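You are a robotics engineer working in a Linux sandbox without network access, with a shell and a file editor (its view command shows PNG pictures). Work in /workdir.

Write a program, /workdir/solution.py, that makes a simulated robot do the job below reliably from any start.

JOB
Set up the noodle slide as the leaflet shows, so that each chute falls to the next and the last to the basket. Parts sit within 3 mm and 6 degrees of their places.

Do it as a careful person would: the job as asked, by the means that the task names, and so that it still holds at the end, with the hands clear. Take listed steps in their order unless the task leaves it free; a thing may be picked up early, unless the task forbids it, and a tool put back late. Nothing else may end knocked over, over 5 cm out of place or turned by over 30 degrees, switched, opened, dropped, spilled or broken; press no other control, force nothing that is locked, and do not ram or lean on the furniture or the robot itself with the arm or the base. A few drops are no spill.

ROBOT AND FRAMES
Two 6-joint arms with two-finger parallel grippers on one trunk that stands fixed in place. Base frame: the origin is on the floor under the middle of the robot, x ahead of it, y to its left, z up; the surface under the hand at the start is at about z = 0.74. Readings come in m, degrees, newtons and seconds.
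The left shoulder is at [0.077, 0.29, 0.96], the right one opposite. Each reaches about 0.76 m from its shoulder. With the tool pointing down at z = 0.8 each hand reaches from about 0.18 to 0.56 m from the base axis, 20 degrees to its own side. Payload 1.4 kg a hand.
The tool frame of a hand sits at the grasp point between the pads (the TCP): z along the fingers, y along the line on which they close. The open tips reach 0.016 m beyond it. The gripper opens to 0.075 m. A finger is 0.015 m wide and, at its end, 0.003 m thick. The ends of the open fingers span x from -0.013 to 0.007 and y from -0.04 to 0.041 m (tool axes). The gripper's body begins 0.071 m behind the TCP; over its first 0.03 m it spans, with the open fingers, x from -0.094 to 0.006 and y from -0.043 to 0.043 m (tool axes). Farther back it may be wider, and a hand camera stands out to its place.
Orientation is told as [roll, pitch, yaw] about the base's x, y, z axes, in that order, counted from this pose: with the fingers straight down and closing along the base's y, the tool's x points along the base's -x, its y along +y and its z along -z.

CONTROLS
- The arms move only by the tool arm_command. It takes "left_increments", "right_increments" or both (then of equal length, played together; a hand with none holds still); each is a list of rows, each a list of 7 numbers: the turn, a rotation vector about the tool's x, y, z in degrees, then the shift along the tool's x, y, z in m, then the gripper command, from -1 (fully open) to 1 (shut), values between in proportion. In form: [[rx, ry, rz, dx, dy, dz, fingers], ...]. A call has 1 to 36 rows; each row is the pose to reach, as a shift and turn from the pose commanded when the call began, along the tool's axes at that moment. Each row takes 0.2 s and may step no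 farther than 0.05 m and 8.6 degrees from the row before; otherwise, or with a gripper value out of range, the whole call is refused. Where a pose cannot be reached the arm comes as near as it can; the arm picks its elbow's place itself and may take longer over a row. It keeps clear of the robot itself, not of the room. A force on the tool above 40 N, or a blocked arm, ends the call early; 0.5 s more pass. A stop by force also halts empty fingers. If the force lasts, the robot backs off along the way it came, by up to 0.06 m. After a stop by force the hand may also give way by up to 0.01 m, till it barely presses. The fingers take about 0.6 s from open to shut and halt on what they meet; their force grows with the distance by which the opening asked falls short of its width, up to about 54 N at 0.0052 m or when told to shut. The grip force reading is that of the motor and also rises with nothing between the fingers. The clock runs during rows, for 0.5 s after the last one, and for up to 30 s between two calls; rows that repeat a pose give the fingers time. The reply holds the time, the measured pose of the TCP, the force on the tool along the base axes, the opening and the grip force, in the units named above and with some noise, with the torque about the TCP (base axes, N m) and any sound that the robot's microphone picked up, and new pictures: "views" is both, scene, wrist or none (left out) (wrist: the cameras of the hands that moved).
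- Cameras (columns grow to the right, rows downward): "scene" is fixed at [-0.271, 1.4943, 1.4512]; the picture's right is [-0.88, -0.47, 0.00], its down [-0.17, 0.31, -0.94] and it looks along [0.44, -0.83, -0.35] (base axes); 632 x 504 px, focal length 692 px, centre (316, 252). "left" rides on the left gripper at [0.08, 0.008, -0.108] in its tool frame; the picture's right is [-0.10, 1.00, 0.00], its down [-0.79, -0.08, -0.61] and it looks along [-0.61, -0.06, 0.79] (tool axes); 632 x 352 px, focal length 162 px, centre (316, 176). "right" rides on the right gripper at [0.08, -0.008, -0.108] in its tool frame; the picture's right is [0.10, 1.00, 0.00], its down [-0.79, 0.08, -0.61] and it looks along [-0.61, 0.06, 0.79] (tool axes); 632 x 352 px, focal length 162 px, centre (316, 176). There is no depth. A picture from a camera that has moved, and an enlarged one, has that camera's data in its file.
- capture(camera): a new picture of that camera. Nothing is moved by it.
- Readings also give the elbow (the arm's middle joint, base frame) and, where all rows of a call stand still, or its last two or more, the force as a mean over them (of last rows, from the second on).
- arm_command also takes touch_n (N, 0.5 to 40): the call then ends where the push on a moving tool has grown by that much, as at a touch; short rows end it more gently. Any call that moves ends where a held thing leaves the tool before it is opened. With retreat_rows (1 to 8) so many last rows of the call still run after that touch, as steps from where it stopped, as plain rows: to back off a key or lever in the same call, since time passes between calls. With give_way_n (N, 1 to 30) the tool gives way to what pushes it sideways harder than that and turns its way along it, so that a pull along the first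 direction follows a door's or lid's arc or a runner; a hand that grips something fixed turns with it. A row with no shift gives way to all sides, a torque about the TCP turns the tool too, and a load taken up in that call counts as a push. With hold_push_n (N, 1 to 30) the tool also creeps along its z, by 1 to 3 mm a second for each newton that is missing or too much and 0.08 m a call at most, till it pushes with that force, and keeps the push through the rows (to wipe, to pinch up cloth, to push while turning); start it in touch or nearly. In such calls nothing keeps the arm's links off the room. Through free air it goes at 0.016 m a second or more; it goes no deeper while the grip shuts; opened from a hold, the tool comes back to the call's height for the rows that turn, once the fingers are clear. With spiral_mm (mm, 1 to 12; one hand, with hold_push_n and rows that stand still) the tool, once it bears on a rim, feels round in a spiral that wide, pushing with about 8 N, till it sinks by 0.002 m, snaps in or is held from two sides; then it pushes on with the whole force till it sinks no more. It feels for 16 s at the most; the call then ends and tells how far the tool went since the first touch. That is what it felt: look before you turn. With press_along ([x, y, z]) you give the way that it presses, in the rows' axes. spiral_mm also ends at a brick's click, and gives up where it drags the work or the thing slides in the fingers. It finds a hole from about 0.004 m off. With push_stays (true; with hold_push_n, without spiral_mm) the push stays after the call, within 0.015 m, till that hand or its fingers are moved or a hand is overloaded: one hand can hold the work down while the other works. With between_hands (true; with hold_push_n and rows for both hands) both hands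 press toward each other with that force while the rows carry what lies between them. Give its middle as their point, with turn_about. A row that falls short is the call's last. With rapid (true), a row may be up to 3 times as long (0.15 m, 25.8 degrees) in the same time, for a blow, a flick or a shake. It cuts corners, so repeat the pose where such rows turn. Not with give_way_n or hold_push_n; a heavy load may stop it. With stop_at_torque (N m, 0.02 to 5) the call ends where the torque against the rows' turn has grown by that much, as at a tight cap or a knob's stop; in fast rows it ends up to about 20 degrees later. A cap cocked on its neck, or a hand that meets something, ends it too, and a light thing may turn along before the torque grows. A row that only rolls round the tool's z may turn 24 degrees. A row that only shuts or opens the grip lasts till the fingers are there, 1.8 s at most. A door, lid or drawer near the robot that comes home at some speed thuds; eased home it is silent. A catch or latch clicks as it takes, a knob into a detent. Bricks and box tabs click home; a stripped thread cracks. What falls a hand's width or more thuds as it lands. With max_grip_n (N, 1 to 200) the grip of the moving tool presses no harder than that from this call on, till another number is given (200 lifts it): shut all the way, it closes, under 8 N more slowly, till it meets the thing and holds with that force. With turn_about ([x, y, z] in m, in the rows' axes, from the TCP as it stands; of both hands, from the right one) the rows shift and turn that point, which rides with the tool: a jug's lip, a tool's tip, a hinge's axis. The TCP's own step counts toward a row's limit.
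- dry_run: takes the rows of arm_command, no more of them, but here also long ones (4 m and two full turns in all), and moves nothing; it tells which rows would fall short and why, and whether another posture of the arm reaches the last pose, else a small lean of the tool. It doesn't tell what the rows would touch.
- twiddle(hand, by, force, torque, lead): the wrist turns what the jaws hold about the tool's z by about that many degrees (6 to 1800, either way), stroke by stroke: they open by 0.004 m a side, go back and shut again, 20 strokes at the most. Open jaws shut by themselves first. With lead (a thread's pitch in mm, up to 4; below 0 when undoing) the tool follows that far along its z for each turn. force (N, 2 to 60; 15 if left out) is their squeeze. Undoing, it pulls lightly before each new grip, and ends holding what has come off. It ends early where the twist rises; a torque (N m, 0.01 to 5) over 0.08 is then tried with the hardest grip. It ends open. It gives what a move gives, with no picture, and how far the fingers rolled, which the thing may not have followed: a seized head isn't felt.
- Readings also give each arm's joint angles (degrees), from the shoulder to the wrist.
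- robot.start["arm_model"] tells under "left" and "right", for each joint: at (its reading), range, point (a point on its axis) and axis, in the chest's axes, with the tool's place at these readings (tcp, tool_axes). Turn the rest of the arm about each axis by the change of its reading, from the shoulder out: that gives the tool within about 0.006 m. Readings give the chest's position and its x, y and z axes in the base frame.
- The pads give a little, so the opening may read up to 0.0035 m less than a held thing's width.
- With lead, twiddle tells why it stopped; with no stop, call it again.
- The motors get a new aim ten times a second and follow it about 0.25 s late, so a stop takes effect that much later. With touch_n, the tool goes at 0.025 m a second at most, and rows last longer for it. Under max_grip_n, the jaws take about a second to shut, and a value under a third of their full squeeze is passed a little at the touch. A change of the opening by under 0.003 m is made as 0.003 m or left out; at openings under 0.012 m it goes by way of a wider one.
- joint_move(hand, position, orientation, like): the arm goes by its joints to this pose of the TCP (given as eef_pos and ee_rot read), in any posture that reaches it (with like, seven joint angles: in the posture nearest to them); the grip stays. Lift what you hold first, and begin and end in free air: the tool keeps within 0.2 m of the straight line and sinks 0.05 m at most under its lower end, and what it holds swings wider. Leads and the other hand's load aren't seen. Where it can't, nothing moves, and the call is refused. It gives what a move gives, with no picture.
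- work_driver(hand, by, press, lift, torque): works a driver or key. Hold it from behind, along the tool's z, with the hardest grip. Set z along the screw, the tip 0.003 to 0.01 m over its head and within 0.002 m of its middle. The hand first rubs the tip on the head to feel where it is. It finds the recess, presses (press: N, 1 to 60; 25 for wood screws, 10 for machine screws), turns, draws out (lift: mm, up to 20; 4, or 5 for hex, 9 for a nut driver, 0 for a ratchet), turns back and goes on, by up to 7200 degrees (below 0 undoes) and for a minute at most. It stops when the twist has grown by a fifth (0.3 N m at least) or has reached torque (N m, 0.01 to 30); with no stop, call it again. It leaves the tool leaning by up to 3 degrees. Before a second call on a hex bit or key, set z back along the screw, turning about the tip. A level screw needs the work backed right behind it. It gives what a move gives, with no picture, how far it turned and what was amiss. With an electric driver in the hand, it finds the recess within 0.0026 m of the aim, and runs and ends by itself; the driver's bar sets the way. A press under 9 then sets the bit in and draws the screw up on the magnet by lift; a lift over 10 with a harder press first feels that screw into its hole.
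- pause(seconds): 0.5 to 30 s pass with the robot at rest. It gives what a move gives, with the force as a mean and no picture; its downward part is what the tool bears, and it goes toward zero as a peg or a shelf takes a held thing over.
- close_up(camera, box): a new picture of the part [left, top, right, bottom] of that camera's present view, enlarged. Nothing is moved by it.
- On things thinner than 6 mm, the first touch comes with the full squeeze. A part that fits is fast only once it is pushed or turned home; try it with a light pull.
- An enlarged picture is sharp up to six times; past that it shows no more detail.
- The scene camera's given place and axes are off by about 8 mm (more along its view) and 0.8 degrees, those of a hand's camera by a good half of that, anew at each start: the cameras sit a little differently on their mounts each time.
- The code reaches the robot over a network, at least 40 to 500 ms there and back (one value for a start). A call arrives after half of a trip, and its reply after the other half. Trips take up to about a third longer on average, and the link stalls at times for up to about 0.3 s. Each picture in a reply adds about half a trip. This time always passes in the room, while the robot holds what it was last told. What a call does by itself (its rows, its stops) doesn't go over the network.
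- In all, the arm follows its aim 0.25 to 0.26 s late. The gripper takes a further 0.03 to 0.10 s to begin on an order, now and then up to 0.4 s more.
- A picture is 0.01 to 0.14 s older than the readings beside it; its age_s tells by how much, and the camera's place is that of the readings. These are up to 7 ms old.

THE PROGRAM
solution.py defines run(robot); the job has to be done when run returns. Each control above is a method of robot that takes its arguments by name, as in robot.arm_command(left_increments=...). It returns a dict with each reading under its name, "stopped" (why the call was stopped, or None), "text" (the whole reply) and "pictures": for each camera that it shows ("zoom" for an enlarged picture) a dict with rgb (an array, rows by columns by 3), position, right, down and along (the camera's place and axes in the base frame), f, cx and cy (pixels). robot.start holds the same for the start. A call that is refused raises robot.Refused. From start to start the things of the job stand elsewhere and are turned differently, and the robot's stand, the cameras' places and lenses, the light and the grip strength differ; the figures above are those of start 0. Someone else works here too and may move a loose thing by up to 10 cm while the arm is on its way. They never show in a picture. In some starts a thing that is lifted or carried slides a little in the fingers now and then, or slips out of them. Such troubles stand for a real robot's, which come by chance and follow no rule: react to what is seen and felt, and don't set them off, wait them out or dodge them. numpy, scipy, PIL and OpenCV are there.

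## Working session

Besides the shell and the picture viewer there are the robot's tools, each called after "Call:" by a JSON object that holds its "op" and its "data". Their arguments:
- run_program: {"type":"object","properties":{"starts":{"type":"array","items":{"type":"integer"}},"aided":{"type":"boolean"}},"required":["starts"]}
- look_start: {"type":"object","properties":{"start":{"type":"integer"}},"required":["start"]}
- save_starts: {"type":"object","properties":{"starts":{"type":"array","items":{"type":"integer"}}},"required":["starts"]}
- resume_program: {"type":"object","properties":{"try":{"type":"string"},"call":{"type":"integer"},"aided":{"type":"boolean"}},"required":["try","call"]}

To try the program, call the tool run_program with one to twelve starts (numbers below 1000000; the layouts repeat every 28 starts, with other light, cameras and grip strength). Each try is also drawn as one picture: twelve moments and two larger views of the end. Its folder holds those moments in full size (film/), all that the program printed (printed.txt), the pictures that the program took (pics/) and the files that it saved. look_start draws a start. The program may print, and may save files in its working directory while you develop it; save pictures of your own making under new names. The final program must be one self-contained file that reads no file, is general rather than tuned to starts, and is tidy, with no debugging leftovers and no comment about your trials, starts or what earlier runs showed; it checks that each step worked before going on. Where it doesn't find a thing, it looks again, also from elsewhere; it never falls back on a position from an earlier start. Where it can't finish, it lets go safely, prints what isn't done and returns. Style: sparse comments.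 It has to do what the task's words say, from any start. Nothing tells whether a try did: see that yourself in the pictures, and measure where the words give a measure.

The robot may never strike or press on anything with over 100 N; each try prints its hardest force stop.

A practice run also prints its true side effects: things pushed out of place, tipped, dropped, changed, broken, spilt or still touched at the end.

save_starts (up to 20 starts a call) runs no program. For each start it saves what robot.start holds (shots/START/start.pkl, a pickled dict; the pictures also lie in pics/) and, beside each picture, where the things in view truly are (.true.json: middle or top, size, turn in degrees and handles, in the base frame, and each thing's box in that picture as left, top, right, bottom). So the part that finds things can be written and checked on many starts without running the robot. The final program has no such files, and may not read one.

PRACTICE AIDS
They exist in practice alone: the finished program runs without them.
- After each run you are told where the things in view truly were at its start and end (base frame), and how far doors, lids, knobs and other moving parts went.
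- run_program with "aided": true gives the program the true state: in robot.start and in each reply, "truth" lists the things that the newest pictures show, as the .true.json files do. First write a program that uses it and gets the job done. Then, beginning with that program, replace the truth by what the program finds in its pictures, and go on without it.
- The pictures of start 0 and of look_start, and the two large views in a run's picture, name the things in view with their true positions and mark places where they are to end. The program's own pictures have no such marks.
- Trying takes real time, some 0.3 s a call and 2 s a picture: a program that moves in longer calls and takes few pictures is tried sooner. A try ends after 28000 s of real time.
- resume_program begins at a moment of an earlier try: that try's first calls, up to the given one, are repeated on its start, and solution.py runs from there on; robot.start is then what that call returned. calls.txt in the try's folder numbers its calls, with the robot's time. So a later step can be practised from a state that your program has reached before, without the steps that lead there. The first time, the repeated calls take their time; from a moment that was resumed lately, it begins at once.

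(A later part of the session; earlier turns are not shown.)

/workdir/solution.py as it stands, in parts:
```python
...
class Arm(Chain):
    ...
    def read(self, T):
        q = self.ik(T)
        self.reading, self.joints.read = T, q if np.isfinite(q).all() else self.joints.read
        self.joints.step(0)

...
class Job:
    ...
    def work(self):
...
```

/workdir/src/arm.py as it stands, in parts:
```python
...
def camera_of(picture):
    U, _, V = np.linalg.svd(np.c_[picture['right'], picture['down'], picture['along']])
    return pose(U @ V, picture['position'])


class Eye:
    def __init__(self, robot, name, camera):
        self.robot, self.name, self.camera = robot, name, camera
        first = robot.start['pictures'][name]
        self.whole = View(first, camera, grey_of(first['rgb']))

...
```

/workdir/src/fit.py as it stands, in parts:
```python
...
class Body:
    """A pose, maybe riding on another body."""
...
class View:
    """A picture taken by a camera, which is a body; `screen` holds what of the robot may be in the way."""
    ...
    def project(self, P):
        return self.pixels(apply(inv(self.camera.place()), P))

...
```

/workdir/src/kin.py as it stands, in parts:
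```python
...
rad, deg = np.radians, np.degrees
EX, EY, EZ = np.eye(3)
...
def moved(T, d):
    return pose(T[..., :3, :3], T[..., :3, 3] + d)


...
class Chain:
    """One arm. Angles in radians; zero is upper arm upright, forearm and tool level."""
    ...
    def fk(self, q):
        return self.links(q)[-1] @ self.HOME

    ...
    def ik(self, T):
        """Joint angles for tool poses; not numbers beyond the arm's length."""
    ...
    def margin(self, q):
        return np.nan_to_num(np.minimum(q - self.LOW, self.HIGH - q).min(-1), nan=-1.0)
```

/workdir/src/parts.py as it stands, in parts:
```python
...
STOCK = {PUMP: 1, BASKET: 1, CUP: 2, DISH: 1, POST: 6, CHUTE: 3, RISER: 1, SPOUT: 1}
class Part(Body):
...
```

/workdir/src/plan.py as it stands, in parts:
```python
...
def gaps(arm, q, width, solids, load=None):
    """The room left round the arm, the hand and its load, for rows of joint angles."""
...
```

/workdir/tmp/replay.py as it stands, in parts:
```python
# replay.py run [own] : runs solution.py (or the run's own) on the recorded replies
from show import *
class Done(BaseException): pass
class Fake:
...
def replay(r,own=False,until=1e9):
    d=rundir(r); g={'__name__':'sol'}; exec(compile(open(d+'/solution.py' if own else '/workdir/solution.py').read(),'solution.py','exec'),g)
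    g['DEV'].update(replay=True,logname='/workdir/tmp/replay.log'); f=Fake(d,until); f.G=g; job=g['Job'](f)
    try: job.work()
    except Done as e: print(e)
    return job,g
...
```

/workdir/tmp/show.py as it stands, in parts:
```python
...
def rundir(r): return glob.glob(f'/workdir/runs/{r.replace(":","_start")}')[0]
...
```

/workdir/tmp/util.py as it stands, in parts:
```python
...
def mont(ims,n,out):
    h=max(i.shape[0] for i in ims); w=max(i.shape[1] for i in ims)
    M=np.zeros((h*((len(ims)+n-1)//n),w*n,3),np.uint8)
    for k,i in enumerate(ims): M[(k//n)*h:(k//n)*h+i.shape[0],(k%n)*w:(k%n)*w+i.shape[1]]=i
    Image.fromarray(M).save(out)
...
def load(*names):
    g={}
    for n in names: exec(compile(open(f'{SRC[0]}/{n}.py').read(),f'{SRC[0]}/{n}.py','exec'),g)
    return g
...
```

```bash
cd /workdir; for s in 0 4 7; do echo == $s; grep -E 'PICK|SETBACK|seated|GONE|NOTE|LAG|pressed' runs/018_start$s/log.txt | cut -c1-150; done
```

```text
== 0
[55 p26 81s] PICK 0 pump right 0.15 (588 -191 745 y90 t1) lean 30.63 False
[81 p35 113s]   seated? pump [ 0.8  0.1 -1.1 -0.4 -0.8 -0.6] 0.98 231 ERR(1 1 -0 y-1 t1/0)
[81 p35 113s] PICK 1 basket left 0.13 (559 469 747 y88 t0) lean 22.61 False
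[109 p44 142s]   seated? basket [ 0.8 -0.7 -0.6 -0.1  0.1 -0.1] 0.99 368 ERR(0 -0 0 y1 t0/0)
[109 p44 142s] PICK 2 cup right 0.09 (512 -434 745 y12 t0) lean 14.7 False
[136 p53 176s]   pressed [ 0.9  0.8  6.3 -0.1 -0.  -0.1]
[137 p53 177s] SETBACK the cup did not go in
[162 p60 205s]   seated? cup [ 1.   0.8 -0.2 -0.2  0.4 -0.6] 0.89 353 ERR(-0 -0 0 y-4 t0/0)
[162 p60 205s] PICK 3 cup right 0.02 (449 -372 746 y14 t1) lean 14.47 False
[186 p69 232s]   seated? cup [-0.4  0.4 -0.  -0.3  0.3  1. ] 0.92 301 ERR(0 0 0 y-3 t0/0)
[186 p69 232s] PICK 4 dish left 0.32 (475 473 748 y2 t1) lean 15.63 False
[212 p78 261s]   seated? dish [ 0.6  0.6  0.2 -0.2 -0.   0.4] 0.93 277 ERR(-0 1 1 y-7 t0/0)
[212 p78 264s] PICK 5 post right 0.0 (443 -301 746 y1 t0) lean 22.23 False
[215 p79 271s] PICK 5 post right 0.0 (442 -301 746 y90 t1) lean 22.57 False
[241 p88 298s]   seated? post [ 0.3  0.2  0.5  0.2 -0.1  0.8] 0.82 270 ERR(-0 -1 0 y-0 t0/0)
[241 p88 300s] PICK 6 post left 0.15 (444 -181 746 y2 t0) lean 37.34 False
[267 p97 327s]   seated? post [ 0.3 -0.1  0.4  0.4  0.2  0. ] 0.78 238 ERR(-1 0 0 y1 t0/0)
[267 p97 328s] PICK 7 post right 0.15 (443 -241 746 y-1 t0) lean 37.36 False
[298 p106 362s]   seated? post [-0.2  0.3  0.6 -0.2  0.1 -0.4] 0.78 203 ERR(-1 1 1 y1 t0/0)
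[298 p106 363s] PICK 8 lowest chute left 0.01 (538 303 747 y-93 t2) lean 7.71 False
[324 p115 392s]   seated? lowest chute [ 0.5  0.  -0.   0.1  0.4  0.3] 0.69 715 ERR(-1 -0 1 y1 t0/0)
[324 p115 393s] PICK 9 post right 0.49 (582 -426 746 y46 t0) lean 44.79 False
[327 p116 398s] PICK 9 post right 0.49 (579 -428 745 y133 t0) lean 44.64 False
[334 p118 415s] SETBACK no clear way
[334 p118 422s] SETBACK no clear way
[334 p118 429s] SETBACK no clear way
[334 p118 437s] SETBACK no clear way
[334 p118 445s] SETBACK no clear way
[334 p118 453s] SETBACK no clear way
[334 p118 460s] SETBACK no clear way
== 4
[55 p26 82s] PICK 0 pump right 0.06 (563 -262 745 y77 t1) lean 23.05 False
[87 p35 128s]   seated? pump [ 1.4 -0.6 -1.1 -0.6 -0.6 -0.4] 0.99 279 ERR(-0 -1 -0 y-0 t1/0)
[87 p35 128s] PICK 1 basket left 0.23 (541 468 747 y90 t0) lean 15.46 False
[123 p44 168s]   seated? basket [-0.4 -0.8 -0.6 -0.1  0.1 -0.2] 0.99 416 ERR(-0 0 0 y-0 t0/0)
[123 p44 168s] PICK 2 cup right 0.02 (447 -375 746 y10 t0) lean 14.64 False
[126 p45 172s] SETBACK the cup is not where it was
[154 p58 196s]   seated? pump [ 1.3 -0.6 -1.2 -0.6 -0.5 -0.4] 0.94 298 ERR(-1 -1 -0 y-0 t1/0)
[154 p58 196s]   seated? basket [-0.3 -0.9 -0.5 -0.1 -0.  -0.2] 0.97 403 ERR(-0 0 0 y-0 t0/0)
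[154 p58 217s] PICK 2 cup right 0.02 (465 -422 746 y0 t0) lean 14.9 False
[182 p67 256s]   seated? cup [-0.6 -0.1 -0.3 -0.2  0.7 -0.6] 0.86 370 ERR(-1 1 0 y-5 t1/0)
[182 p67 256s] PICK 3 cup right 0.23 (536 -371 745 y9 t1) lean 8.2 False
[214 p76 300s]   seated? cup [-0.3 -1.4 -0.1  0.2  0.3 -0.7] 0.92 342 ERR(-1 0 0 y2 t0/0)
[214 p76 300s] PICK 4 dish left 0.32 (457 468 748 y-12 t0) lean 15.15 False
[241 p85 330s]   seated? dish [ 0.4  0.2 -0.1 -0.2 -0.1  0. ] 0.95 308 ERR(-0 1 0 y5 t0/0)
[241 p85 332s] PICK 5 post right 0.0 (442 -304 746 y2 t0) lean 22.74 False
[269 p94 361s]   seated? post [ 0.  -0.2  0.4  0.1 -0.1 -0.2] 0.73 345 ERR(1 1 0 y-0 t0/0)
[269 p94 363s] PICK 6 post left 0.15 (443 -184 746 y1 t1) lean 37.44 False
[272 p95 370s] PICK 6 post left 0.15 (440 -185 747 y89 t0) lean 37.81 False
[299 p104 397s]   seated? post [-0.2  0.2  0.6  0.4 -0.  -1.1] 0.84 263 ERR(0 -0 1 y-0 t0/0)
[299 p104 398s] PICK 7 post right 0.15 (443 -244 746 y2 t0) lean 37.74 False
[328 p113 431s]   seated? post [-0.7  1.4  0.9  0.3 -0.  -1.1] 0.73 244 ERR(-1 1 1 y-1 t0/0)
[328 p113 431s] PICK 8 lowest chute left 0.02 (451 301 747 y-90 t1) lean 14.56 False
[357 p122 465s]   seated? lowest chute [ 0.1 -0.7 -0.3  0.5  0.6 -0.5] 0.69 863 ERR(-0 -0 0 y-1 t0/0)
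[357 p122 466s] PICK 9 post right 0.33 (498 -283 746 y1 t0) lean 45.17 False
[388 p131 500s]   seated? post [ 0.1 -0.  -0.1 -0.2  0.5 -0.4] 0.97 329 ERR(1 -0 0 y-1 t0/0)
[388 p131 500s] PICK 10 post right 0.15 (532 -180 746 y66 t0) lean 37.48 False
[422 p140 543s]   seated? post [-0.4 -0.1  0.3 -0.1 -0.2 -0.7] 0.98 265 ERR(-1 1 1 y-1 t0/0)
[422 p140 544s] PICK 11 middle chute left 0.1 (525 301 747 y-91 t0) lean 22.64 False
[451 p149 582s]   seated? middle chute [ 0.2 -0.7  0.1 -0.1 -0.5 -0.2] 0.8 802 ERR(0 -1 1 y-0 t0/0)
[451 p149 582s] PICK 12 post right 0.66 (651 -342 741 y5 t0) lean 45.06 False
[481 p158 613s]   seated? post [-0.1 -0.1  0.2  0.2  0.   0.7] 0.97 245 ERR(-1 1 1 y-1 t0/0)
[481 p158 629s] PICK 13 highest chute left 9.52 (657 405 739 y-45 t1) lean 30.7 (350 200 740 y45 t0)
[501 p163 655s] PICK 13 highest chute right 1.48 (350 200 740 y45 t0) lean 46.61 False
[505 p164 661s] PICK 13 highest chute right 1.48 (353 207 743 y45 t3) lean 48.91 False
[511 p165 666s] SETBACK the chute is not in the fingers
[541 p178 692s]   seated? pump [ 1.3 -0.6 -1.2 -0.5 -0.5 -0.4] 0.95 242 ERR(-0 -1 -0 y-0 t1/0)
[541 p178 692s]   seated? basket [-0.1 -1.  -0.5 -0.2 -0.1 -0.2] 0.97 442 ERR(-0 0 0 y-0 t0/0)
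[541 p178 692s]   seated? cup [-0.6 -0.1 -0.4 -0.1  0.7 -0.5] 0.88 356 ERR(-1 0 0 y-5 t1/0)
[541 p178 692s]   seated? cup [-0.4 -1.4 -0.2  0.2  0.4 -0.6] 0.92 473 ERR(-1 0 0 y2 t0/0)
[541 p178 692s]   seated? dish [ 0.4  0.2 -0.1 -0.2 -0.2  0.1] 0.88 189 ERR(-0 1 0 y5 t0/0)
[541 p178 692s]   seated? post [ 0.4 -0.2  0.4 -0.3 -0.2 -0.3] 0.62 203 ERR(-0 1 0 y-0 t0/0)
[541 p178 692s]   seated? post [ 0.6 -0.   0.3 -0.  -0.2 -0.7] 0.74 199 ERR(1 0 0 y-1 t0/0)
[541 p178 692s]   seated? post [ 0.5  0.3  0.4  0.2 -0.1 -1.2] 0.86 243 ERR(0 0 0 y-1 t0/0)
[541 p178 692s]   seated? lowest chute [-0.3  0.1  0.1  0.4  0.4 -0.5] 0.77 1290 ERR(-0 0 1 y-1 t0/0)
[541 p178 692s]   seated? post [ 0.2 -0.1 -0.1 -0.1  0.4 -0.4] 0.71 199 ERR(1 -0 0 y-1 t0/0)
[541 p178 692s]   seated? post [-0.3 -0.1  0.2 -0.4  0.   0.1] 0.94 247 ERR(-0 0 1 y-0 t0/0)
[541 p178 692s]   seated? middle chute [ 0.2 -0.5  0.1 -0.2 -0.5 -0.3] 0.79 864 ERR(1 -0 1 y-0 t0/0)
[541 p178 692s]   seated? post [-0.  -0.   0.   0.1  0.1  0.6] 0.89 235 ERR(-0 0 1 y-1 t0/0)
[541 p178 714s] PICK 13 highest chute right 1.87 (355 204 741 y43 t2) lean 57.1 False
[575 p187 762s]   seated? highest chute [-0.7  1.   0.4  0.1  0.3  0.5] 0.69 759 ERR(-2 2 1 y-0 t0/0)
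[575 p187 762s] PICK 14 riser right 0.06 (595 -382 746 y-4 t0) lean 59.96 False
[577 p188 766s] SETBACK the riser is not where it was
[605 p201 791s]   seated? pump [ 1.3 -0.5 -1.2 -0.5 -0.5 -0.3] 0.96 248 ERR(-0 -1 -0 y-0 t1/0)
[605 p201 791s]   seated? basket [-0.1 -1.  -0.5 -0.2 -0.2 -0.2] 0.96 388 ERR(-0 0 0 y-0 t0/0)
[605 p201 791s]   seated? cup [-0.7 -0.1 -0.4 -0.1  0.8 -0.6] 0.87 336 ERR(-1 0 -0 y-5 t1/0)
[605 p201 791s]   seated? cup [-0.5 -1.4 -0.3  0.2  0.5 -0.6] 0.91 417 ERR(-1 0 0 y2 t1/0)
[605 p201 791s]   seated? dish [ 0.5  0.2 -0.  -0.2 -0.2 -0.1] 0.9 188 ERR(-0 1 0 y5 t0/0)
[605 p201 791s]   seated? post [ 0.4 -0.2  0.4 -0.3 -0.2 -0.3] 0.62 181 ERR(-0 1 0 y-0 t0/0)
[605 p201 791s]   seated? post [ 0.5  0.   0.3  0.  -0.2 -0.6] 0.7 187 ERR(1 0 0 y-1 t0/0)
[605 p201 791s]   seated? post [ 0.5  0.2  0.4  0.2 -0.4 -1.3] 0.86 183 ERR(0 0 0 y-1 t0/0)
[605 p201 791s]   seated? lowest chute [-0.2  0.2  0.2  0.3  0.3 -0.5] 0.78 1117 ERR(-0 0 1 y-1 t0/0)
[605 p201 791s]   seated? post [ 0.3 -0.2 -0.1 -0.2  0.4 -0.5] 0.66 214 ERR(1 -0 0 y-1 t0/0)
[605 p201 791s]   seated? post [-0.1 -0.1  0.1 -0.3 -0.1 -0.1] 0.92 197 ERR(-0 0 0 y-0 t0/0)
[605 p201 791s]   seated? middle chute [ 0.2 -0.4  0.1 -0.2 -0.5 -0.3] 0.75 811 ERR(1 -0 1 y-0 t1/0)
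[605 p201 791s]   seated? post [ 0.1 -0.1 -0.1  0.1  0.5  0.7] 0.94 157 ERR(-0 0 0 y-1 t0/0)
[605 p201 791s]   seated? highest chute [-0.3  0.6  0.4 -0.2 -0.2  0.7] 0.85 327 ERR(-1 0 1 y0 t0/0)
[605 p201 809s] PICK 14 riser right 0.06 (594 -382 746 y-6 t0) lean 59.85 False
[607 p202 816s] PICK 14 riser right 0.06 (604 -380 745 y23 t6) lean 62.23 False
[609 p203 818s] PICK 14 riser right 0.06 (603 -378 746 y77 t2) lean 60.53 False
[611 p204 820s] PICK 14 riser right 0.06 (594 -382 745 y108 t1) lean 59.8 False
[623 p209 836s] SETBACK out of reach
[649 p216 871s]   seated? riser [ 0.2  0.   0.8  0.3  0.3 -0.7] 0.89 289 ERR(-1 0 1 y-1 t0/0)
[649 p216 888s] PICK 15 spout right 9.38 (597 -461 744 y-78 t3) lean 41.58 False
[651 p217 894s] PICK 15 spout right 4.47 (593 -458 749 y-77 t5) lean 54.91 False
[653 p218 897s] PICK 15 spout right 1.7 (593 -458 748 y-64 t8) lean 52.65 False
[655 p219 898s] PICK 15 spout right 1.0 (592 -453 750 y-69 t7) lean 53.12 False
[657 p220 900s] PICK 15 spout right 1.7 (594 -455 746 y-67 t13) lean 47.57 False
[659 p221 901s] PICK 15 spout right 2.14 (593 -453 749 y-72 t12) lean 55.99 False
[671 p226 913s] SETBACK out of reach
[671 p226 914s] SETBACK nowhere to put the spout
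[671 p226 916s] SETBACK nowhere to put the spout
[671 p226 918s] SETBACK nowhere to put the spout
== 7
[55 p26 67s] PICK 0 pump right 0.03 (533 -272 745 y90 t1) lean 14.79 False
[85 p35 103s]   seated? pump [ 1.4 -0.1 -0.8 -0.3 -0.7 -0. ] 0.91 324 ERR(1 -1 0 y-0 t1/0)
[85 p35 103s] PICK 1 basket left 0.02 (468 385 745 y92 t1) lean 7.4 False
[88 p36 108s] PICK 1 basket left 0.02 (462 386 742 y91 t1) lean 8.42 False
[117 p45 138s]   seated? basket [ 0.6  1.  -0.4  0.1 -0.  -0. ] 0.99 502 ERR(-1 -1 1 y1 t0/0)
[117 p45 138s] PICK 2 cup right 0.0 (394 -451 745 y-5 t0) lean 7.47 False
[145 p54 168s]   seated? cup [-1.  -1.6 -0.1 -0.5  0.3 -0.3] 0.89 407 ERR(-0 -1 0 y-1 t1/0)
[145 p54 169s] PICK 3 cup right 0.0 (485 -509 747 y-2 t0) lean 7.61 False
[172 p63 203s]   seated? cup [-1.3 -1.3 -0.1 -0.5  0.5  1.4] 0.89 439 ERR(-0 -2 0 y7 t1/0)
[172 p63 203s] PICK 4 dish left 0.45 (382 383 748 y-5 t0) lean 22.75 False
[175 p64 207s] PICK 4 dish left 0.45 (379 382 743 y-12 t0) lean 23.0 False
[204 p73 238s]   seated? dish [ 0.7  0.4  0.  -0.2 -0.1  0.6] 0.88 339 ERR(0 -0 1 y3 t0/0)
[204 p73 241s] PICK 5 post right 0.0 (388 -261 746 y-0 t0) lean 22.38 False
[207 p74 249s] PICK 5 post right 0.0 (601 -246 740 y80 t0) lean 22.2 False
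[209 p75 254s] PICK 5 post right 0.0 (452 -322 746 y0 t0) lean 22.36 False
[211 p76 260s] PICK 5 post right 0.0 (450 -322 746 y89 t0) lean 22.31 False
[213 p77 265s] PICK 5 post right 0.0 (449 -322 746 y-180 t1) lean 21.9 False
[243 p86 297s]   seated? post [-0.1  0.4  0.7  0.2 -0.1  0.7] 0.74 346 ERR(-0 -0 1 y-0 t0/0)
[243 p86 299s] PICK 6 post right 0.0 (386 -260 745 y90 t1) lean 21.55 False
[270 p95 327s]   seated? post [0.2 0.3 0.4 0.  0.  1.4] 0.8 294 ERR(-0 -1 0 y-1 t0/0)
[270 p95 328s] PICK 7 post right 0.0 (388 -322 746 y-1 t0) lean 22.3 False
[272 p96 332s] PICK 7 post right 0.0 (386 -323 745 y89 t0) lean 22.56 False
[274 p97 335s] PICK 7 post right 0.0 (387 -321 746 y179 t1) lean 22.97 False
[301 p106 361s]   seated? post [ 0.3  0.1  0.4 -0.1  0.1  0.5] 0.9 265 ERR(0 -1 0 y0 t0/0)
[301 p106 361s] PICK 8 lowest chute left 0.32 (458 217 745 y-89 t0) lean 12.09 False
[328 p115 389s]   seated? lowest chute [ 0.3  0.8  0.3  1.2  0.  -0.4] 0.62 820 ERR(-1 0 1 y1 t1/0)
[328 p115 390s] PICK 9 post right 0.0 (388 -381 746 y6 t0) lean 22.97 False
[331 p116 395s] PICK 9 post right 0.0 (387 -381 745 y-0 t0) lean 22.18 False
[360 p125 422s]   seated? post [-0.2 -0.2  0.1  0.2  0.3  0.2] 0.94 270 ERR(0 0 1 y-0 t0/0)
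[360 p125 423s] PICK 10 post right 0.03 (601 -243 739 y168 t0) lean 22.23 False
[385 p134 452s]   seated? post [-0.2  0.2  0.1  0.1  0.1 -0.9] 0.95 346 ERR(1 -0 0 y0 t0/0)
[385 p134 453s] PICK 11 middle chute left 4.52 (639 306 738 y73 t1) lean 43.01 False
[388 p135 458s] PICK 11 middle chute left 5.2 (633 310 736 y73 t2) lean 40.83 False
[416 p144 489s]   seated? middle chute [-0.3 -0.2  0.2 -0.2  0.2  0.1] 0.76 912 ERR(1 1 1 y1 t0/0)
[416 p144 489s] PICK 12 post right 0.15 (485 -441 747 y16 t0) lean 37.53 False
[443 p153 518s]   seated? post [ 0.1  0.1 -0.1  0.3  0.2  2.6] 0.98 356 ERR(1 -0 0 y1 t0/0)
[443 p153 518s] PICK 13 highest chute left 0.88 (382 216 746 y-88 t2) lean 45.61 False
[472 p162 557s]   seated? highest chute [0.1 0.3 0.1 0.8 0.2 0. ] 0.83 701 ERR(1 -0 1 y-0 t1/0)
[472 p162 557s] PICK 14 riser right 0.06 (540 -457 748 y-1 t0) lean 60.09 False
[475 p163 561s] PICK 14 riser right 0.06 (541 -456 748 y29 t0) lean 60.17 False
[477 p164 564s] PICK 14 riser right 0.06 (542 -458 748 y83 t1) lean 59.26 False
[479 p165 566s] PICK 14 riser right 0.06 (542 -459 748 y110 t1) lean 60.2 False
[481 p166 569s] PICK 14 riser right 0.06 (542 -458 748 y136 t1) lean 59.74 False
[483 p167 571s] PICK 14 riser right 0.06 (542 -459 748 y-173 t1) lean 59.52 False
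[485 p168 573s] PICK 14 riser right 0.06 (548 -460 749 y-136 t1) lean 60.58 False
[487 p169 575s] PICK 14 riser right 0.06 (541 -456 748 y-110 t1) lean 59.72 False
[489 p170 577s] PICK 14 riser right 0.06 (541 -459 748 y-56 t1) lean 59.09 False
[491 p171 579s] PICK 14 riser right 0.06 (549 -455 747 y-4 t3) lean 57.52 False
[493 p172 581s] PICK 14 riser right 0.06 (541 -456 748 y57 t2) lean 58.34 False
[495 p173 582s] PICK 14 riser right 0.06 (542 -457 746 y81 t4) lean 56.34 False
[497 p174 584s] PICK 14 riser right 0.06 (542 -459 747 y112 t3) lean 58.99 False
[504 p176 597s] SETBACK no clear way
[504 p176 605s] SETBACK no clear way
[504 p176 613s] SETBACK no clear way
[504 p176 620s] SETBACK no clear way
[504 p176 628s] SETBACK no clear way
[504 p176 636s] SETBACK no clear way
[504 p176 643s] SETBACK no clear way
[504 p176 651s] SETBACK no clear way
```

```bash
cd /workdir && sed -n '/^\[324 p115 393s/,$p' runs/018_start0/log.txt | head -14 | cut -c1-170; echo; sed -n '/^\[501 p163 655s/,/^\[511/p' runs/018_start4/log.txt | cut -c1-170; echo;  sed -n '/^\[575 p187 762s. PICK/,/^\[577.*SETB/p;/^\[605 p201 809s. PICK/,$p' runs/018_start4/log.txt | cut -c1-170; cd tmp; python3 show.py 018:4 577 607 609 613 651 657
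```

```text
[324 p115 393s] PICK 9 post right 0.49 (582 -426 746 y46 t0) lean 44.79 False
[324 p115 393s]   go left 1 (350 435 1173 y25 t105)
[325 p115 395s]   go right 2 (561 -462 810 y60 t136)
[327 p116 397s]   inspect 0.97 117 [-3.5 -0.1 -0.5  0.7 -0.2 87. ] (579 -428 745 y133 t0) ERR(1 -4 0 y0 t0/0)
[327 p116 398s] PICK 9 post right 0.49 (579 -428 745 y133 t0) lean 44.64 False
[327 p116 398s]   go right 1 (558 -464 810 y58 t136)
[329 p117 400s]   inspect 0.94 142 [-0.9 -0.2  1.2 -0.2  0.1  0.3] (580 -429 746 y133 t0) ERR(2 -4 1 y0 t0/0)
[331 p117 402s]   reach [-0.4  0.7 -2.2  0.2  0.3 -0.1] [-0.8  0.8  0.3  0.2  0.2  0.1]
[332 p117 404s]   width 25.8 26.0
[333 p118 405s]   gripped 0.87 [-0.7 -1.2 -1.4  0.  -0.4  0.1] [0.2 0.7 0.2 0.5 0.2 0.9]
[334 p118 407s] put post slot 0.24
[334 p118 415s] SETBACK no clear way
[334 p118 415s] put post slot 0.24
[334 p118 422s] SETBACK no clear way

[501 p163 655s] PICK 13 highest chute right 1.48 (350 200 740 y45 t0) lean 46.61 False
[501 p163 655s]   go left 2 (350 435 1173 y25 t105)
[502 p163 657s]   go right 2 (308 193 818 y-33 t134)
[505 p164 660s]   inspect 0.82 319 [ 6.7  2.9  2.5 -0.1 -2.7  0.1] (353 207 743 y45 t3) ERR(-0 5 1 y0 t3/2)
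[505 p164 661s] PICK 13 highest chute right 1.48 (353 207 743 y45 t3) lean 48.91 False
[505 p164 661s]   go right 1 (308 197 819 y-30 t131)
[507 p165 662s]   inspect 0.77 324 [ 0.4  0.3  1.7  0.3 -0.1  0.1] (353 207 744 y45 t3) ERR(-0 5 3 y0 t3/2)
[509 p165 664s]   reach [ 0.1  1.1 -2.2  0.2  0.1  0.6] [-0.6 -1.1 -0.7 -0.  -0.1 -0.2]
[510 p165 665s]   width 41.2 38.0
[511 p165 666s] SETBACK the chute is not in the fingers

[575 p187 762s] PICK 14 riser right 0.06 (595 -382 746 y-4 t0) lean 59.96 False
[575 p187 763s]   go right 3 (543 -379 848 y-4 t121)
[577 p188 766s]   inspect 0.48 131 [  4.    2.9   0.7   5.5   0.6 -11.2] (599 -379 746 y-15 t6) ERR(1 -7 1 y-15 t6/0)
[577 p188 766s] SETBACK the riser is not where it was
[605 p201 809s] PICK 14 riser right 0.06 (594 -382 746 y-6 t0) lean 59.85 False
[605 p201 810s]   go right 3 (544 -376 848 y-6 t121)
[607 p202 816s]   inspect 0.55 119 [ 9.6  3.  -0.6  5.6 -0.8 28.5] (604 -380 745 y23 t6) ERR(8 -9 -0 y23 t6/0)
[607 p202 816s] PICK 14 riser right 0.06 (604 -380 745 y23 t6) lean 62.23 False
[607 p202 816s]   go right 1 (557 -409 844 y31 t119)
[609 p203 817s]   inspect 0.83 139 [-0.6  1.8  0.8 -5.1  2.6 54.6] (603 -378 746 y77 t2) ERR(3 1 1 y-13 t2/0)
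[609 p203 818s] PICK 14 riser right 0.06 (603 -378 746 y77 t2) lean 60.53 False
[609 p203 818s]   go right 2 (573 -336 847 y-55 t120)
[611 p204 820s]   inspect 0.84 146 [-5.2  7.8 -1.2  2.6  0.5 30.8] (594 -382 745 y108 t1) ERR(-2 -1 -0 y18 t0/0)
[611 p204 820s] PICK 14 riser right 0.06 (594 -382 745 y108 t1) lean 59.8 False
[611 p204 820s]   go right 1 (580 -334 846 y-74 t121)
[613 p205 822s]   inspect 0.89 151 [-2.3  0.6 -0.9  0.  -0.9  2. ] (594 -384 744 y110 t1) ERR(-1 -5 -1 y20 t1/0)
[615 p205 824s]   reach [ 1.7  1.5 -0.8  0.4  0.4  0.6] [ 0.4  1.4 -0.3 -0.  -0.  -0. ]
[616 p205 825s]   width 13.6 15.0
[617 p206 826s]   gripped 0.8 [-0.5 -0.3  0.3 -1.5 -0.2 -0.3] [1.8 0.4 0.6 0.4 1.  6.9]
[618 p206 827s] put riser slot 0.47
[618 p206 828s]   go right 2 (582 -101 892 y85 t121)
[623 p209 835s]   in hand 0.81 5.07 [ 0.4 -0.1  2.  -0.3 -5.2  0. ]
[623 p209 836s]   measured 0.95/348 0.91/192 0.89/433 [ -0.6   0.3   1.5 -16.1  -1.3  -9.1] [0.4 0.3 0.2 0.3 0.3 1.8] ERR(-1 -1 0 y-0 t3/3)
[623 p209 836s] SETBACK out of reach
[623 p209 836s] put riser slot 2.66
[623 p209 836s]   go right 2 (584 -100 891 y15 t119)
[627 p212 840s]   in hand 0.92 1.35 [ 0.3 -0.2 -0.1 -0.1  0.9  0.2]
[627 p212 841s]   measured 0.86/309 0.96/182 0.97/242 [ 0.4 -0.2 -0.3 -0.4  0.6 -0.2] [0.2 0.2 0.2 0.2 0.2 1.5] ERR(-1 1 1 y-1 t1/0)
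[628 p212 843s]   rehearse 22.0 [-2.1 -1.8 19.5 -0.3  0.3 -0.2] False [-1.2 -0.8  1.4]
[629 p212 845s]   rehearse 17.0 [-0.9  1.4 17.9 -0.2  0.1 -0. ] False [ 0.4 -0.6  2. ]
[630 p212 847s]   rehearse 17.0 [ 1.6 -0.8 17.8  0.1  0.1 -0.1] False [0.1 0.2 0.8]
[631 p212 848s]   rehearse 17.0 [-1.3  1.2 17.4  0.1 -0.1  0.2] False [-0.2 -0.5  1.5]
[632 p212 850s]   rehearse 17.0 [ 1.2 -0.2 17.6  0.1 -0.1  0. ] False [0.5 0.5 2.3]
[633 p212 852s]   rehearse 17.0 [-0.8  0.1 16.   0.   0.2  0.1] True [-1.1 -0.5  0.9]
[635 p214 853s]   in hand 0.97 2.65 [ 0.4  0.1  0.1  0.1 -2.3 -0.1]
[635 p214 853s]   measured 0.81/191 0.95/74 0.93/127 [-0.1  0.3  0.5 -0.1 -0.1 -0.4] [0.3 0.3 0.3 0.3 0.2 1.6] ERR(-1 -1 1 y-1 t0/0)
[636 p214 855s]   rehearse 17.0 [ 1.3 -0.7 15.2  0.1  0.  -0.1] False [-0.4 -0.2  1.3]
[637 p214 856s]   rehearse 17.0 [-0.7 -0.9 17.7  0.1  0.1  0. ] False [-1.7 -0.1  1.4]
[638 p214 858s]   rehearse 17.0 [ 0.8  1.1 18.1  0.  -0.   0. ] False [ 0.6 -0.3  3.1]
[639 p214 860s]   rehearse 17.0 [-0.1  0.1 14.8  0.   0.1  0. ] True [-1.  -0.6  2.1]
[640 p214 861s]   creep 14.0 [-0.  -1.  13.   0.  -0.  -0.1] [0.  0.  1.4]
[641 p214 861s]   step 11.0 [ 0.3 -0.9 10.8  0.  -0.  -0.1] [0.2 0.4 1.7]
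[642 p214 863s]   step 8.0 [-0.2 -0.1  7.7  0.1 -0.1  0. ] [-0.1  0.6  2.2]
[643 p214 864s]   step 5.0 [-0.4 -0.4  3.8  0.   0.1 -0.1] [-0.5 -0.5  1.6]
[644 p214 865s]   step 2.0 [ 0.  -0.3  1.5  0.  -0.  -0.1] [-0.8 -0.2  2.5]
[645 p214 866s]   step -1.0 [ 0.6 -0.3 -1.5  0.  -0.  -0.1] [-0.6  0.5  3.6]
[649 p216 871s]   seated? riser [ 0.2  0.   0.8  0.3  0.3 -0.7] 0.89 289 ERR(-1 0 1 y-1 t0/0)
[649 p216 888s] PICK 15 spout right 9.38 (597 -461 744 y-78 t3) lean 41.58 False
[649 p216 888s]   go right 2 (591 -412 817 y97 t138)
[651 p217 893s]   inspect 0.8 173 [-3.9 -2.9  4.3 -1.5  1.9  1.1] (593 -458 749 y-77 t5) 
[651 p217 894s] PICK 15 spout right 4.47 (593 -458 749 y-77 t5) lean 54.91 False
[651 p217 894s]   go right 1 (591 -411 804 y-88 t126)
[653 p218 897s]   inspect 0.57 150 [ 0.1  0.1 -0.5 -0.7  2.3 13.5] (593 -458 748 y-64 t8) 
[653 p218 897s] PICK 15 spout right 1.7 (593 -458 748 y-64 t8) lean 52.65 False
[653 p218 897s]   go right 1 (586 -409 810 y-83 t128)
[655 p219 898s]   inspect 0.66 148 [-5.2  1.4  0.8 -0.  -0.3 -5.4] (592 -453 750 y-69 t7) 
[655 p219 898s] PICK 15 spout right 1.0 (592 -453 750 y-69 t7) lean 53.12 False
[655 p219 898s]   go right 1 (591 -408 807 y-89 t128)
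[657 p220 899s]   inspect 0.55 149 [ 2.5  0.5 -2.9  1.5  5.3  2. ] (594 -455 746 y-67 t13) 
[657 p220 900s] PICK 15 spout right 1.7 (594 -455 746 y-67 t13) lean 47.57 False
[657 p220 900s]   go right 1 (590 -411 813 y-87 t133)
[659 p221 901s]   inspect 0.64 140 [-1.9  0.   2.6 -0.4 -0.9 -5. ] (593 -453 749 y-72 t12) 
[659 p221 901s] PICK 15 spout right 2.14 (593 -453 749 y-72 t12) lean 55.99 False
[659 p221 901s]   go right 1 (586 -403 808 y-83 t125)
[661 p222 902s]   inspect 0.91 127 [ 0.3  1.  -1.3 -0.4 -0.2  3.4] (594 -453 748 y-69 t11) 
[663 p222 903s]   reach [ 1.2  0.1 -0.8  0.5 -0.   0.3] [ 0.2 -0.3 -0.1 -0.1 -0.1 -0.4]
[664 p222 904s]   width 20.4 21.0
[665 p223 905s]   gripped 0.61 [-2.1 -0.  -3.9 -0.6  3.2  0.7] [0.5 0.2 0.1 0.4 0.6 2. ]
[666 p223 906s] put spout slot 0.41
[666 p223 907s]   go right 3 (580 -107 1041 y78 t116)
[671 p226 912s]   in hand 0.97 0.67 [ 1.3 -0.5 -2.2  0.4  0.7 -0.5]
[671 p226 913s]   measured 0.67/297 0.89/346 0.00/1 0.94/31 [ 0.5 -0.4 -0.6 -1.5  1.4 -1.3] [0.3 0.1 0.1 0.3 0.3 1.1] 
[671 p226 913s] SETBACK out of reach
[671 p226 914s] SETBACK nowhere to put the spout
[671 p226 916s] SETBACK nowhere to put the spout
[671 p226 918s] SETBACK nowhere to put the spout
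```

View /workdir/tmp/a.png

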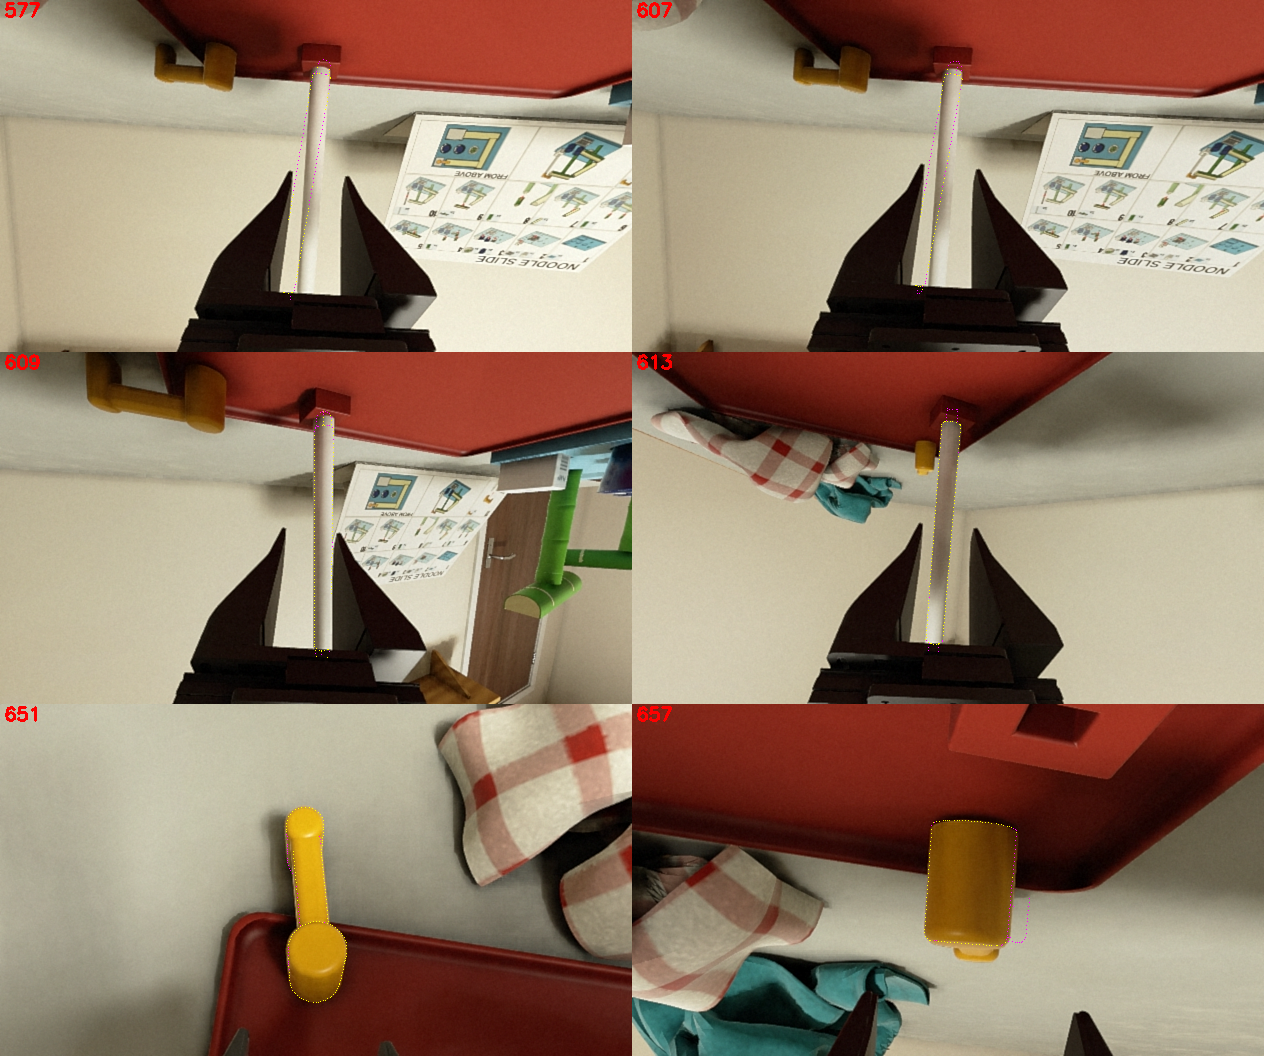

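```bash
cd /workdir && grep -h width runs/018*/log.txt | awk '{print $6,$5}' | sort -n | tr '\n' ';'; cd tmp; cat > r1.py <<'E'
from replay import *
job,g=replay('018:0',own=True,until=333) if 0 else (None,None)
d=rundir(sys.argv[1]); g={'__name__':'sol'}; exec(compile(open(d+'/solution.py').read(),'solution.py','exec'),g)
g['DEV'].update(replay=True,logname='/workdir/tmp/replay.log'); f=Fake(d); f.G=g; job=g['Job'](f)
r0=g['route']
def route(arm,goal,width,solids):
    p=r0(arm,goal,width,solids)
    if p is None:
        pickle.dump((arm.side,arm.q,goal,width,solids,arm.held and (arm.held.kind.name,arm.held.T)),open('/workdir/tmp/route_%s.pkl'%sys.argv[1][-1],'wb')); raise Done('route')
    return p
g['route']=route
try: job.work()
except Done as e: print(e)
E
(timeout 550 python3 r1.py 018:0 &  timeout 550 python3 r1.py 018:7; wait); ls *.pkl
```

```text
15.0 13.6;15.0 13.7;21.0 20.4;26.0 25.6;26.0 25.6;26.0 25.8;26.0 25.8;26.0 25.8;26.0 25.8;26.0 25.8;26.0 25.8;26.0 25.8;26.0 26.0;26.0 26.0;26.0 26.0;26.0 26.0;26.0 26.0;26.0 26.0;26.0 26.0;38.0 39.5;38.0 39.5;38.0 39.6;38.0 39.6;38.0 39.6;38.0 39.7;38.0 39.9;38.0 40.2;38.0 41.2;40.0 39.8;40.0 39.9;45.0 43.1;45.0 43.4;45.0 43.5;50.0 49.8;53.0 50.5;53.0 50.7;53.0 51.1;53.0 51.1;53.0 51.2;53.0 51.6;56.0 55.4;56.0 55.5;56.0 55.5;diverged at 57
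route
PF.pkl
cams1.pkl
col.pkl
route_0.pkl
sag.pkl
shapes.pkl
```

```bash
cd /workdir/tmp; cat > r2.py <<'E'
from util import *
import time
G=load('kin','shape','colour','fit','parts','arm','seek','plan'); globals().update(G)
side,q,goal,width,solids,held=pickle.load(open('route_0.pkl','rb'))
class A(Arm):
    q=None
    def __init__(s): Chain.__init__(s,1 if side=='left' else -1)
a=A(); a.q=q; a.held=Part({k.name:k for k in STOCK}[held[0]],held[1])
print(deg(q),deg(goal),gaps(a,np.array([q,goal]),width,solids,a.held),gaps(a,np.array([q,goal]),width,solids))
for h in np.arange(0,0.1,0.01):
    qq=a.ik(moved(a.fk(np.array([q,goal])),h*EZ)); print(h,gaps(a,qq,width,solids,a.held),deg(a.margin(qq)))
t=time.time(); print(route(a,goal,width,solids),time.time()-t)
E
python3 r2.py
```

```text
[-22.858   64.76   -39.1917  55.8772 -43.7069 -77.1163] [ 45.8967  64.6423 -51.8542  36.9981  21.7779  24.8779] [0.0178 0.0196] [0.0178 0.0269]
0.0 [0.0178 0.0196] [30.8083 18.1458]
0.01 [0.0178 0.0296] [29.8558 15.4559]
0.02 [0.0178 0.03  ] [28.7313 12.1313]
0.03 [0.0178 0.03  ] [26.9322  7.7327]
0.04 [0.0178 0.03  ] [25.018   0.4009]
0.05 [0.0179 0.03  ] [ 22.992  -57.2958]
0.06 [0.0195 0.03  ] [ 20.8338 -57.2958]
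0.07 [0.0238 0.03  ] [ 18.5127 -57.2958]
0.08 [0.0281 0.03  ] [ 15.9782 -57.2958]
0.09 [0.0281 0.03  ] [ 13.1376 -57.2958]
None 7.372114419937134
```

```bash
cd /workdir/tmp; cat > cl.py <<'E'
from util import *
G=load('kin','shape','colour','fit','parts','arm'); globals().update(G)
ims=[]
for s in map(int,sys.argv[1:]):
    p=pickle.load(open(f'../shots/{s}/start.pkl','rb'))['pictures']['scene']
    im=p['rgb'].copy(); v=View(p,Body(camera_of(p)),None)
    c=v.project(np.array([(x,y,z) for x in (.2,.9) for y in (-.85,.85) for z in (.74,1.0)])); x0,y0=np.clip(c.min(0),0,None).astype(int); x1,y1=c.max(0).astype(int)
    im=im[max(y0,100):y1,x0:x1]; k=min(420/im.shape[1],250/im.shape[0]); im=cv2.resize(im,None,fx=k,fy=k,interpolation=cv2.INTER_AREA); cv2.putText(im,str(s),(4,16),0,0.6,(255,0,0),2); ims.append(im)
mont(ims,3,'a.png')
E
python3 cl.py 0 1 2 3 4 5 6 7 8 9 10 11
```

```text
(no output)
```

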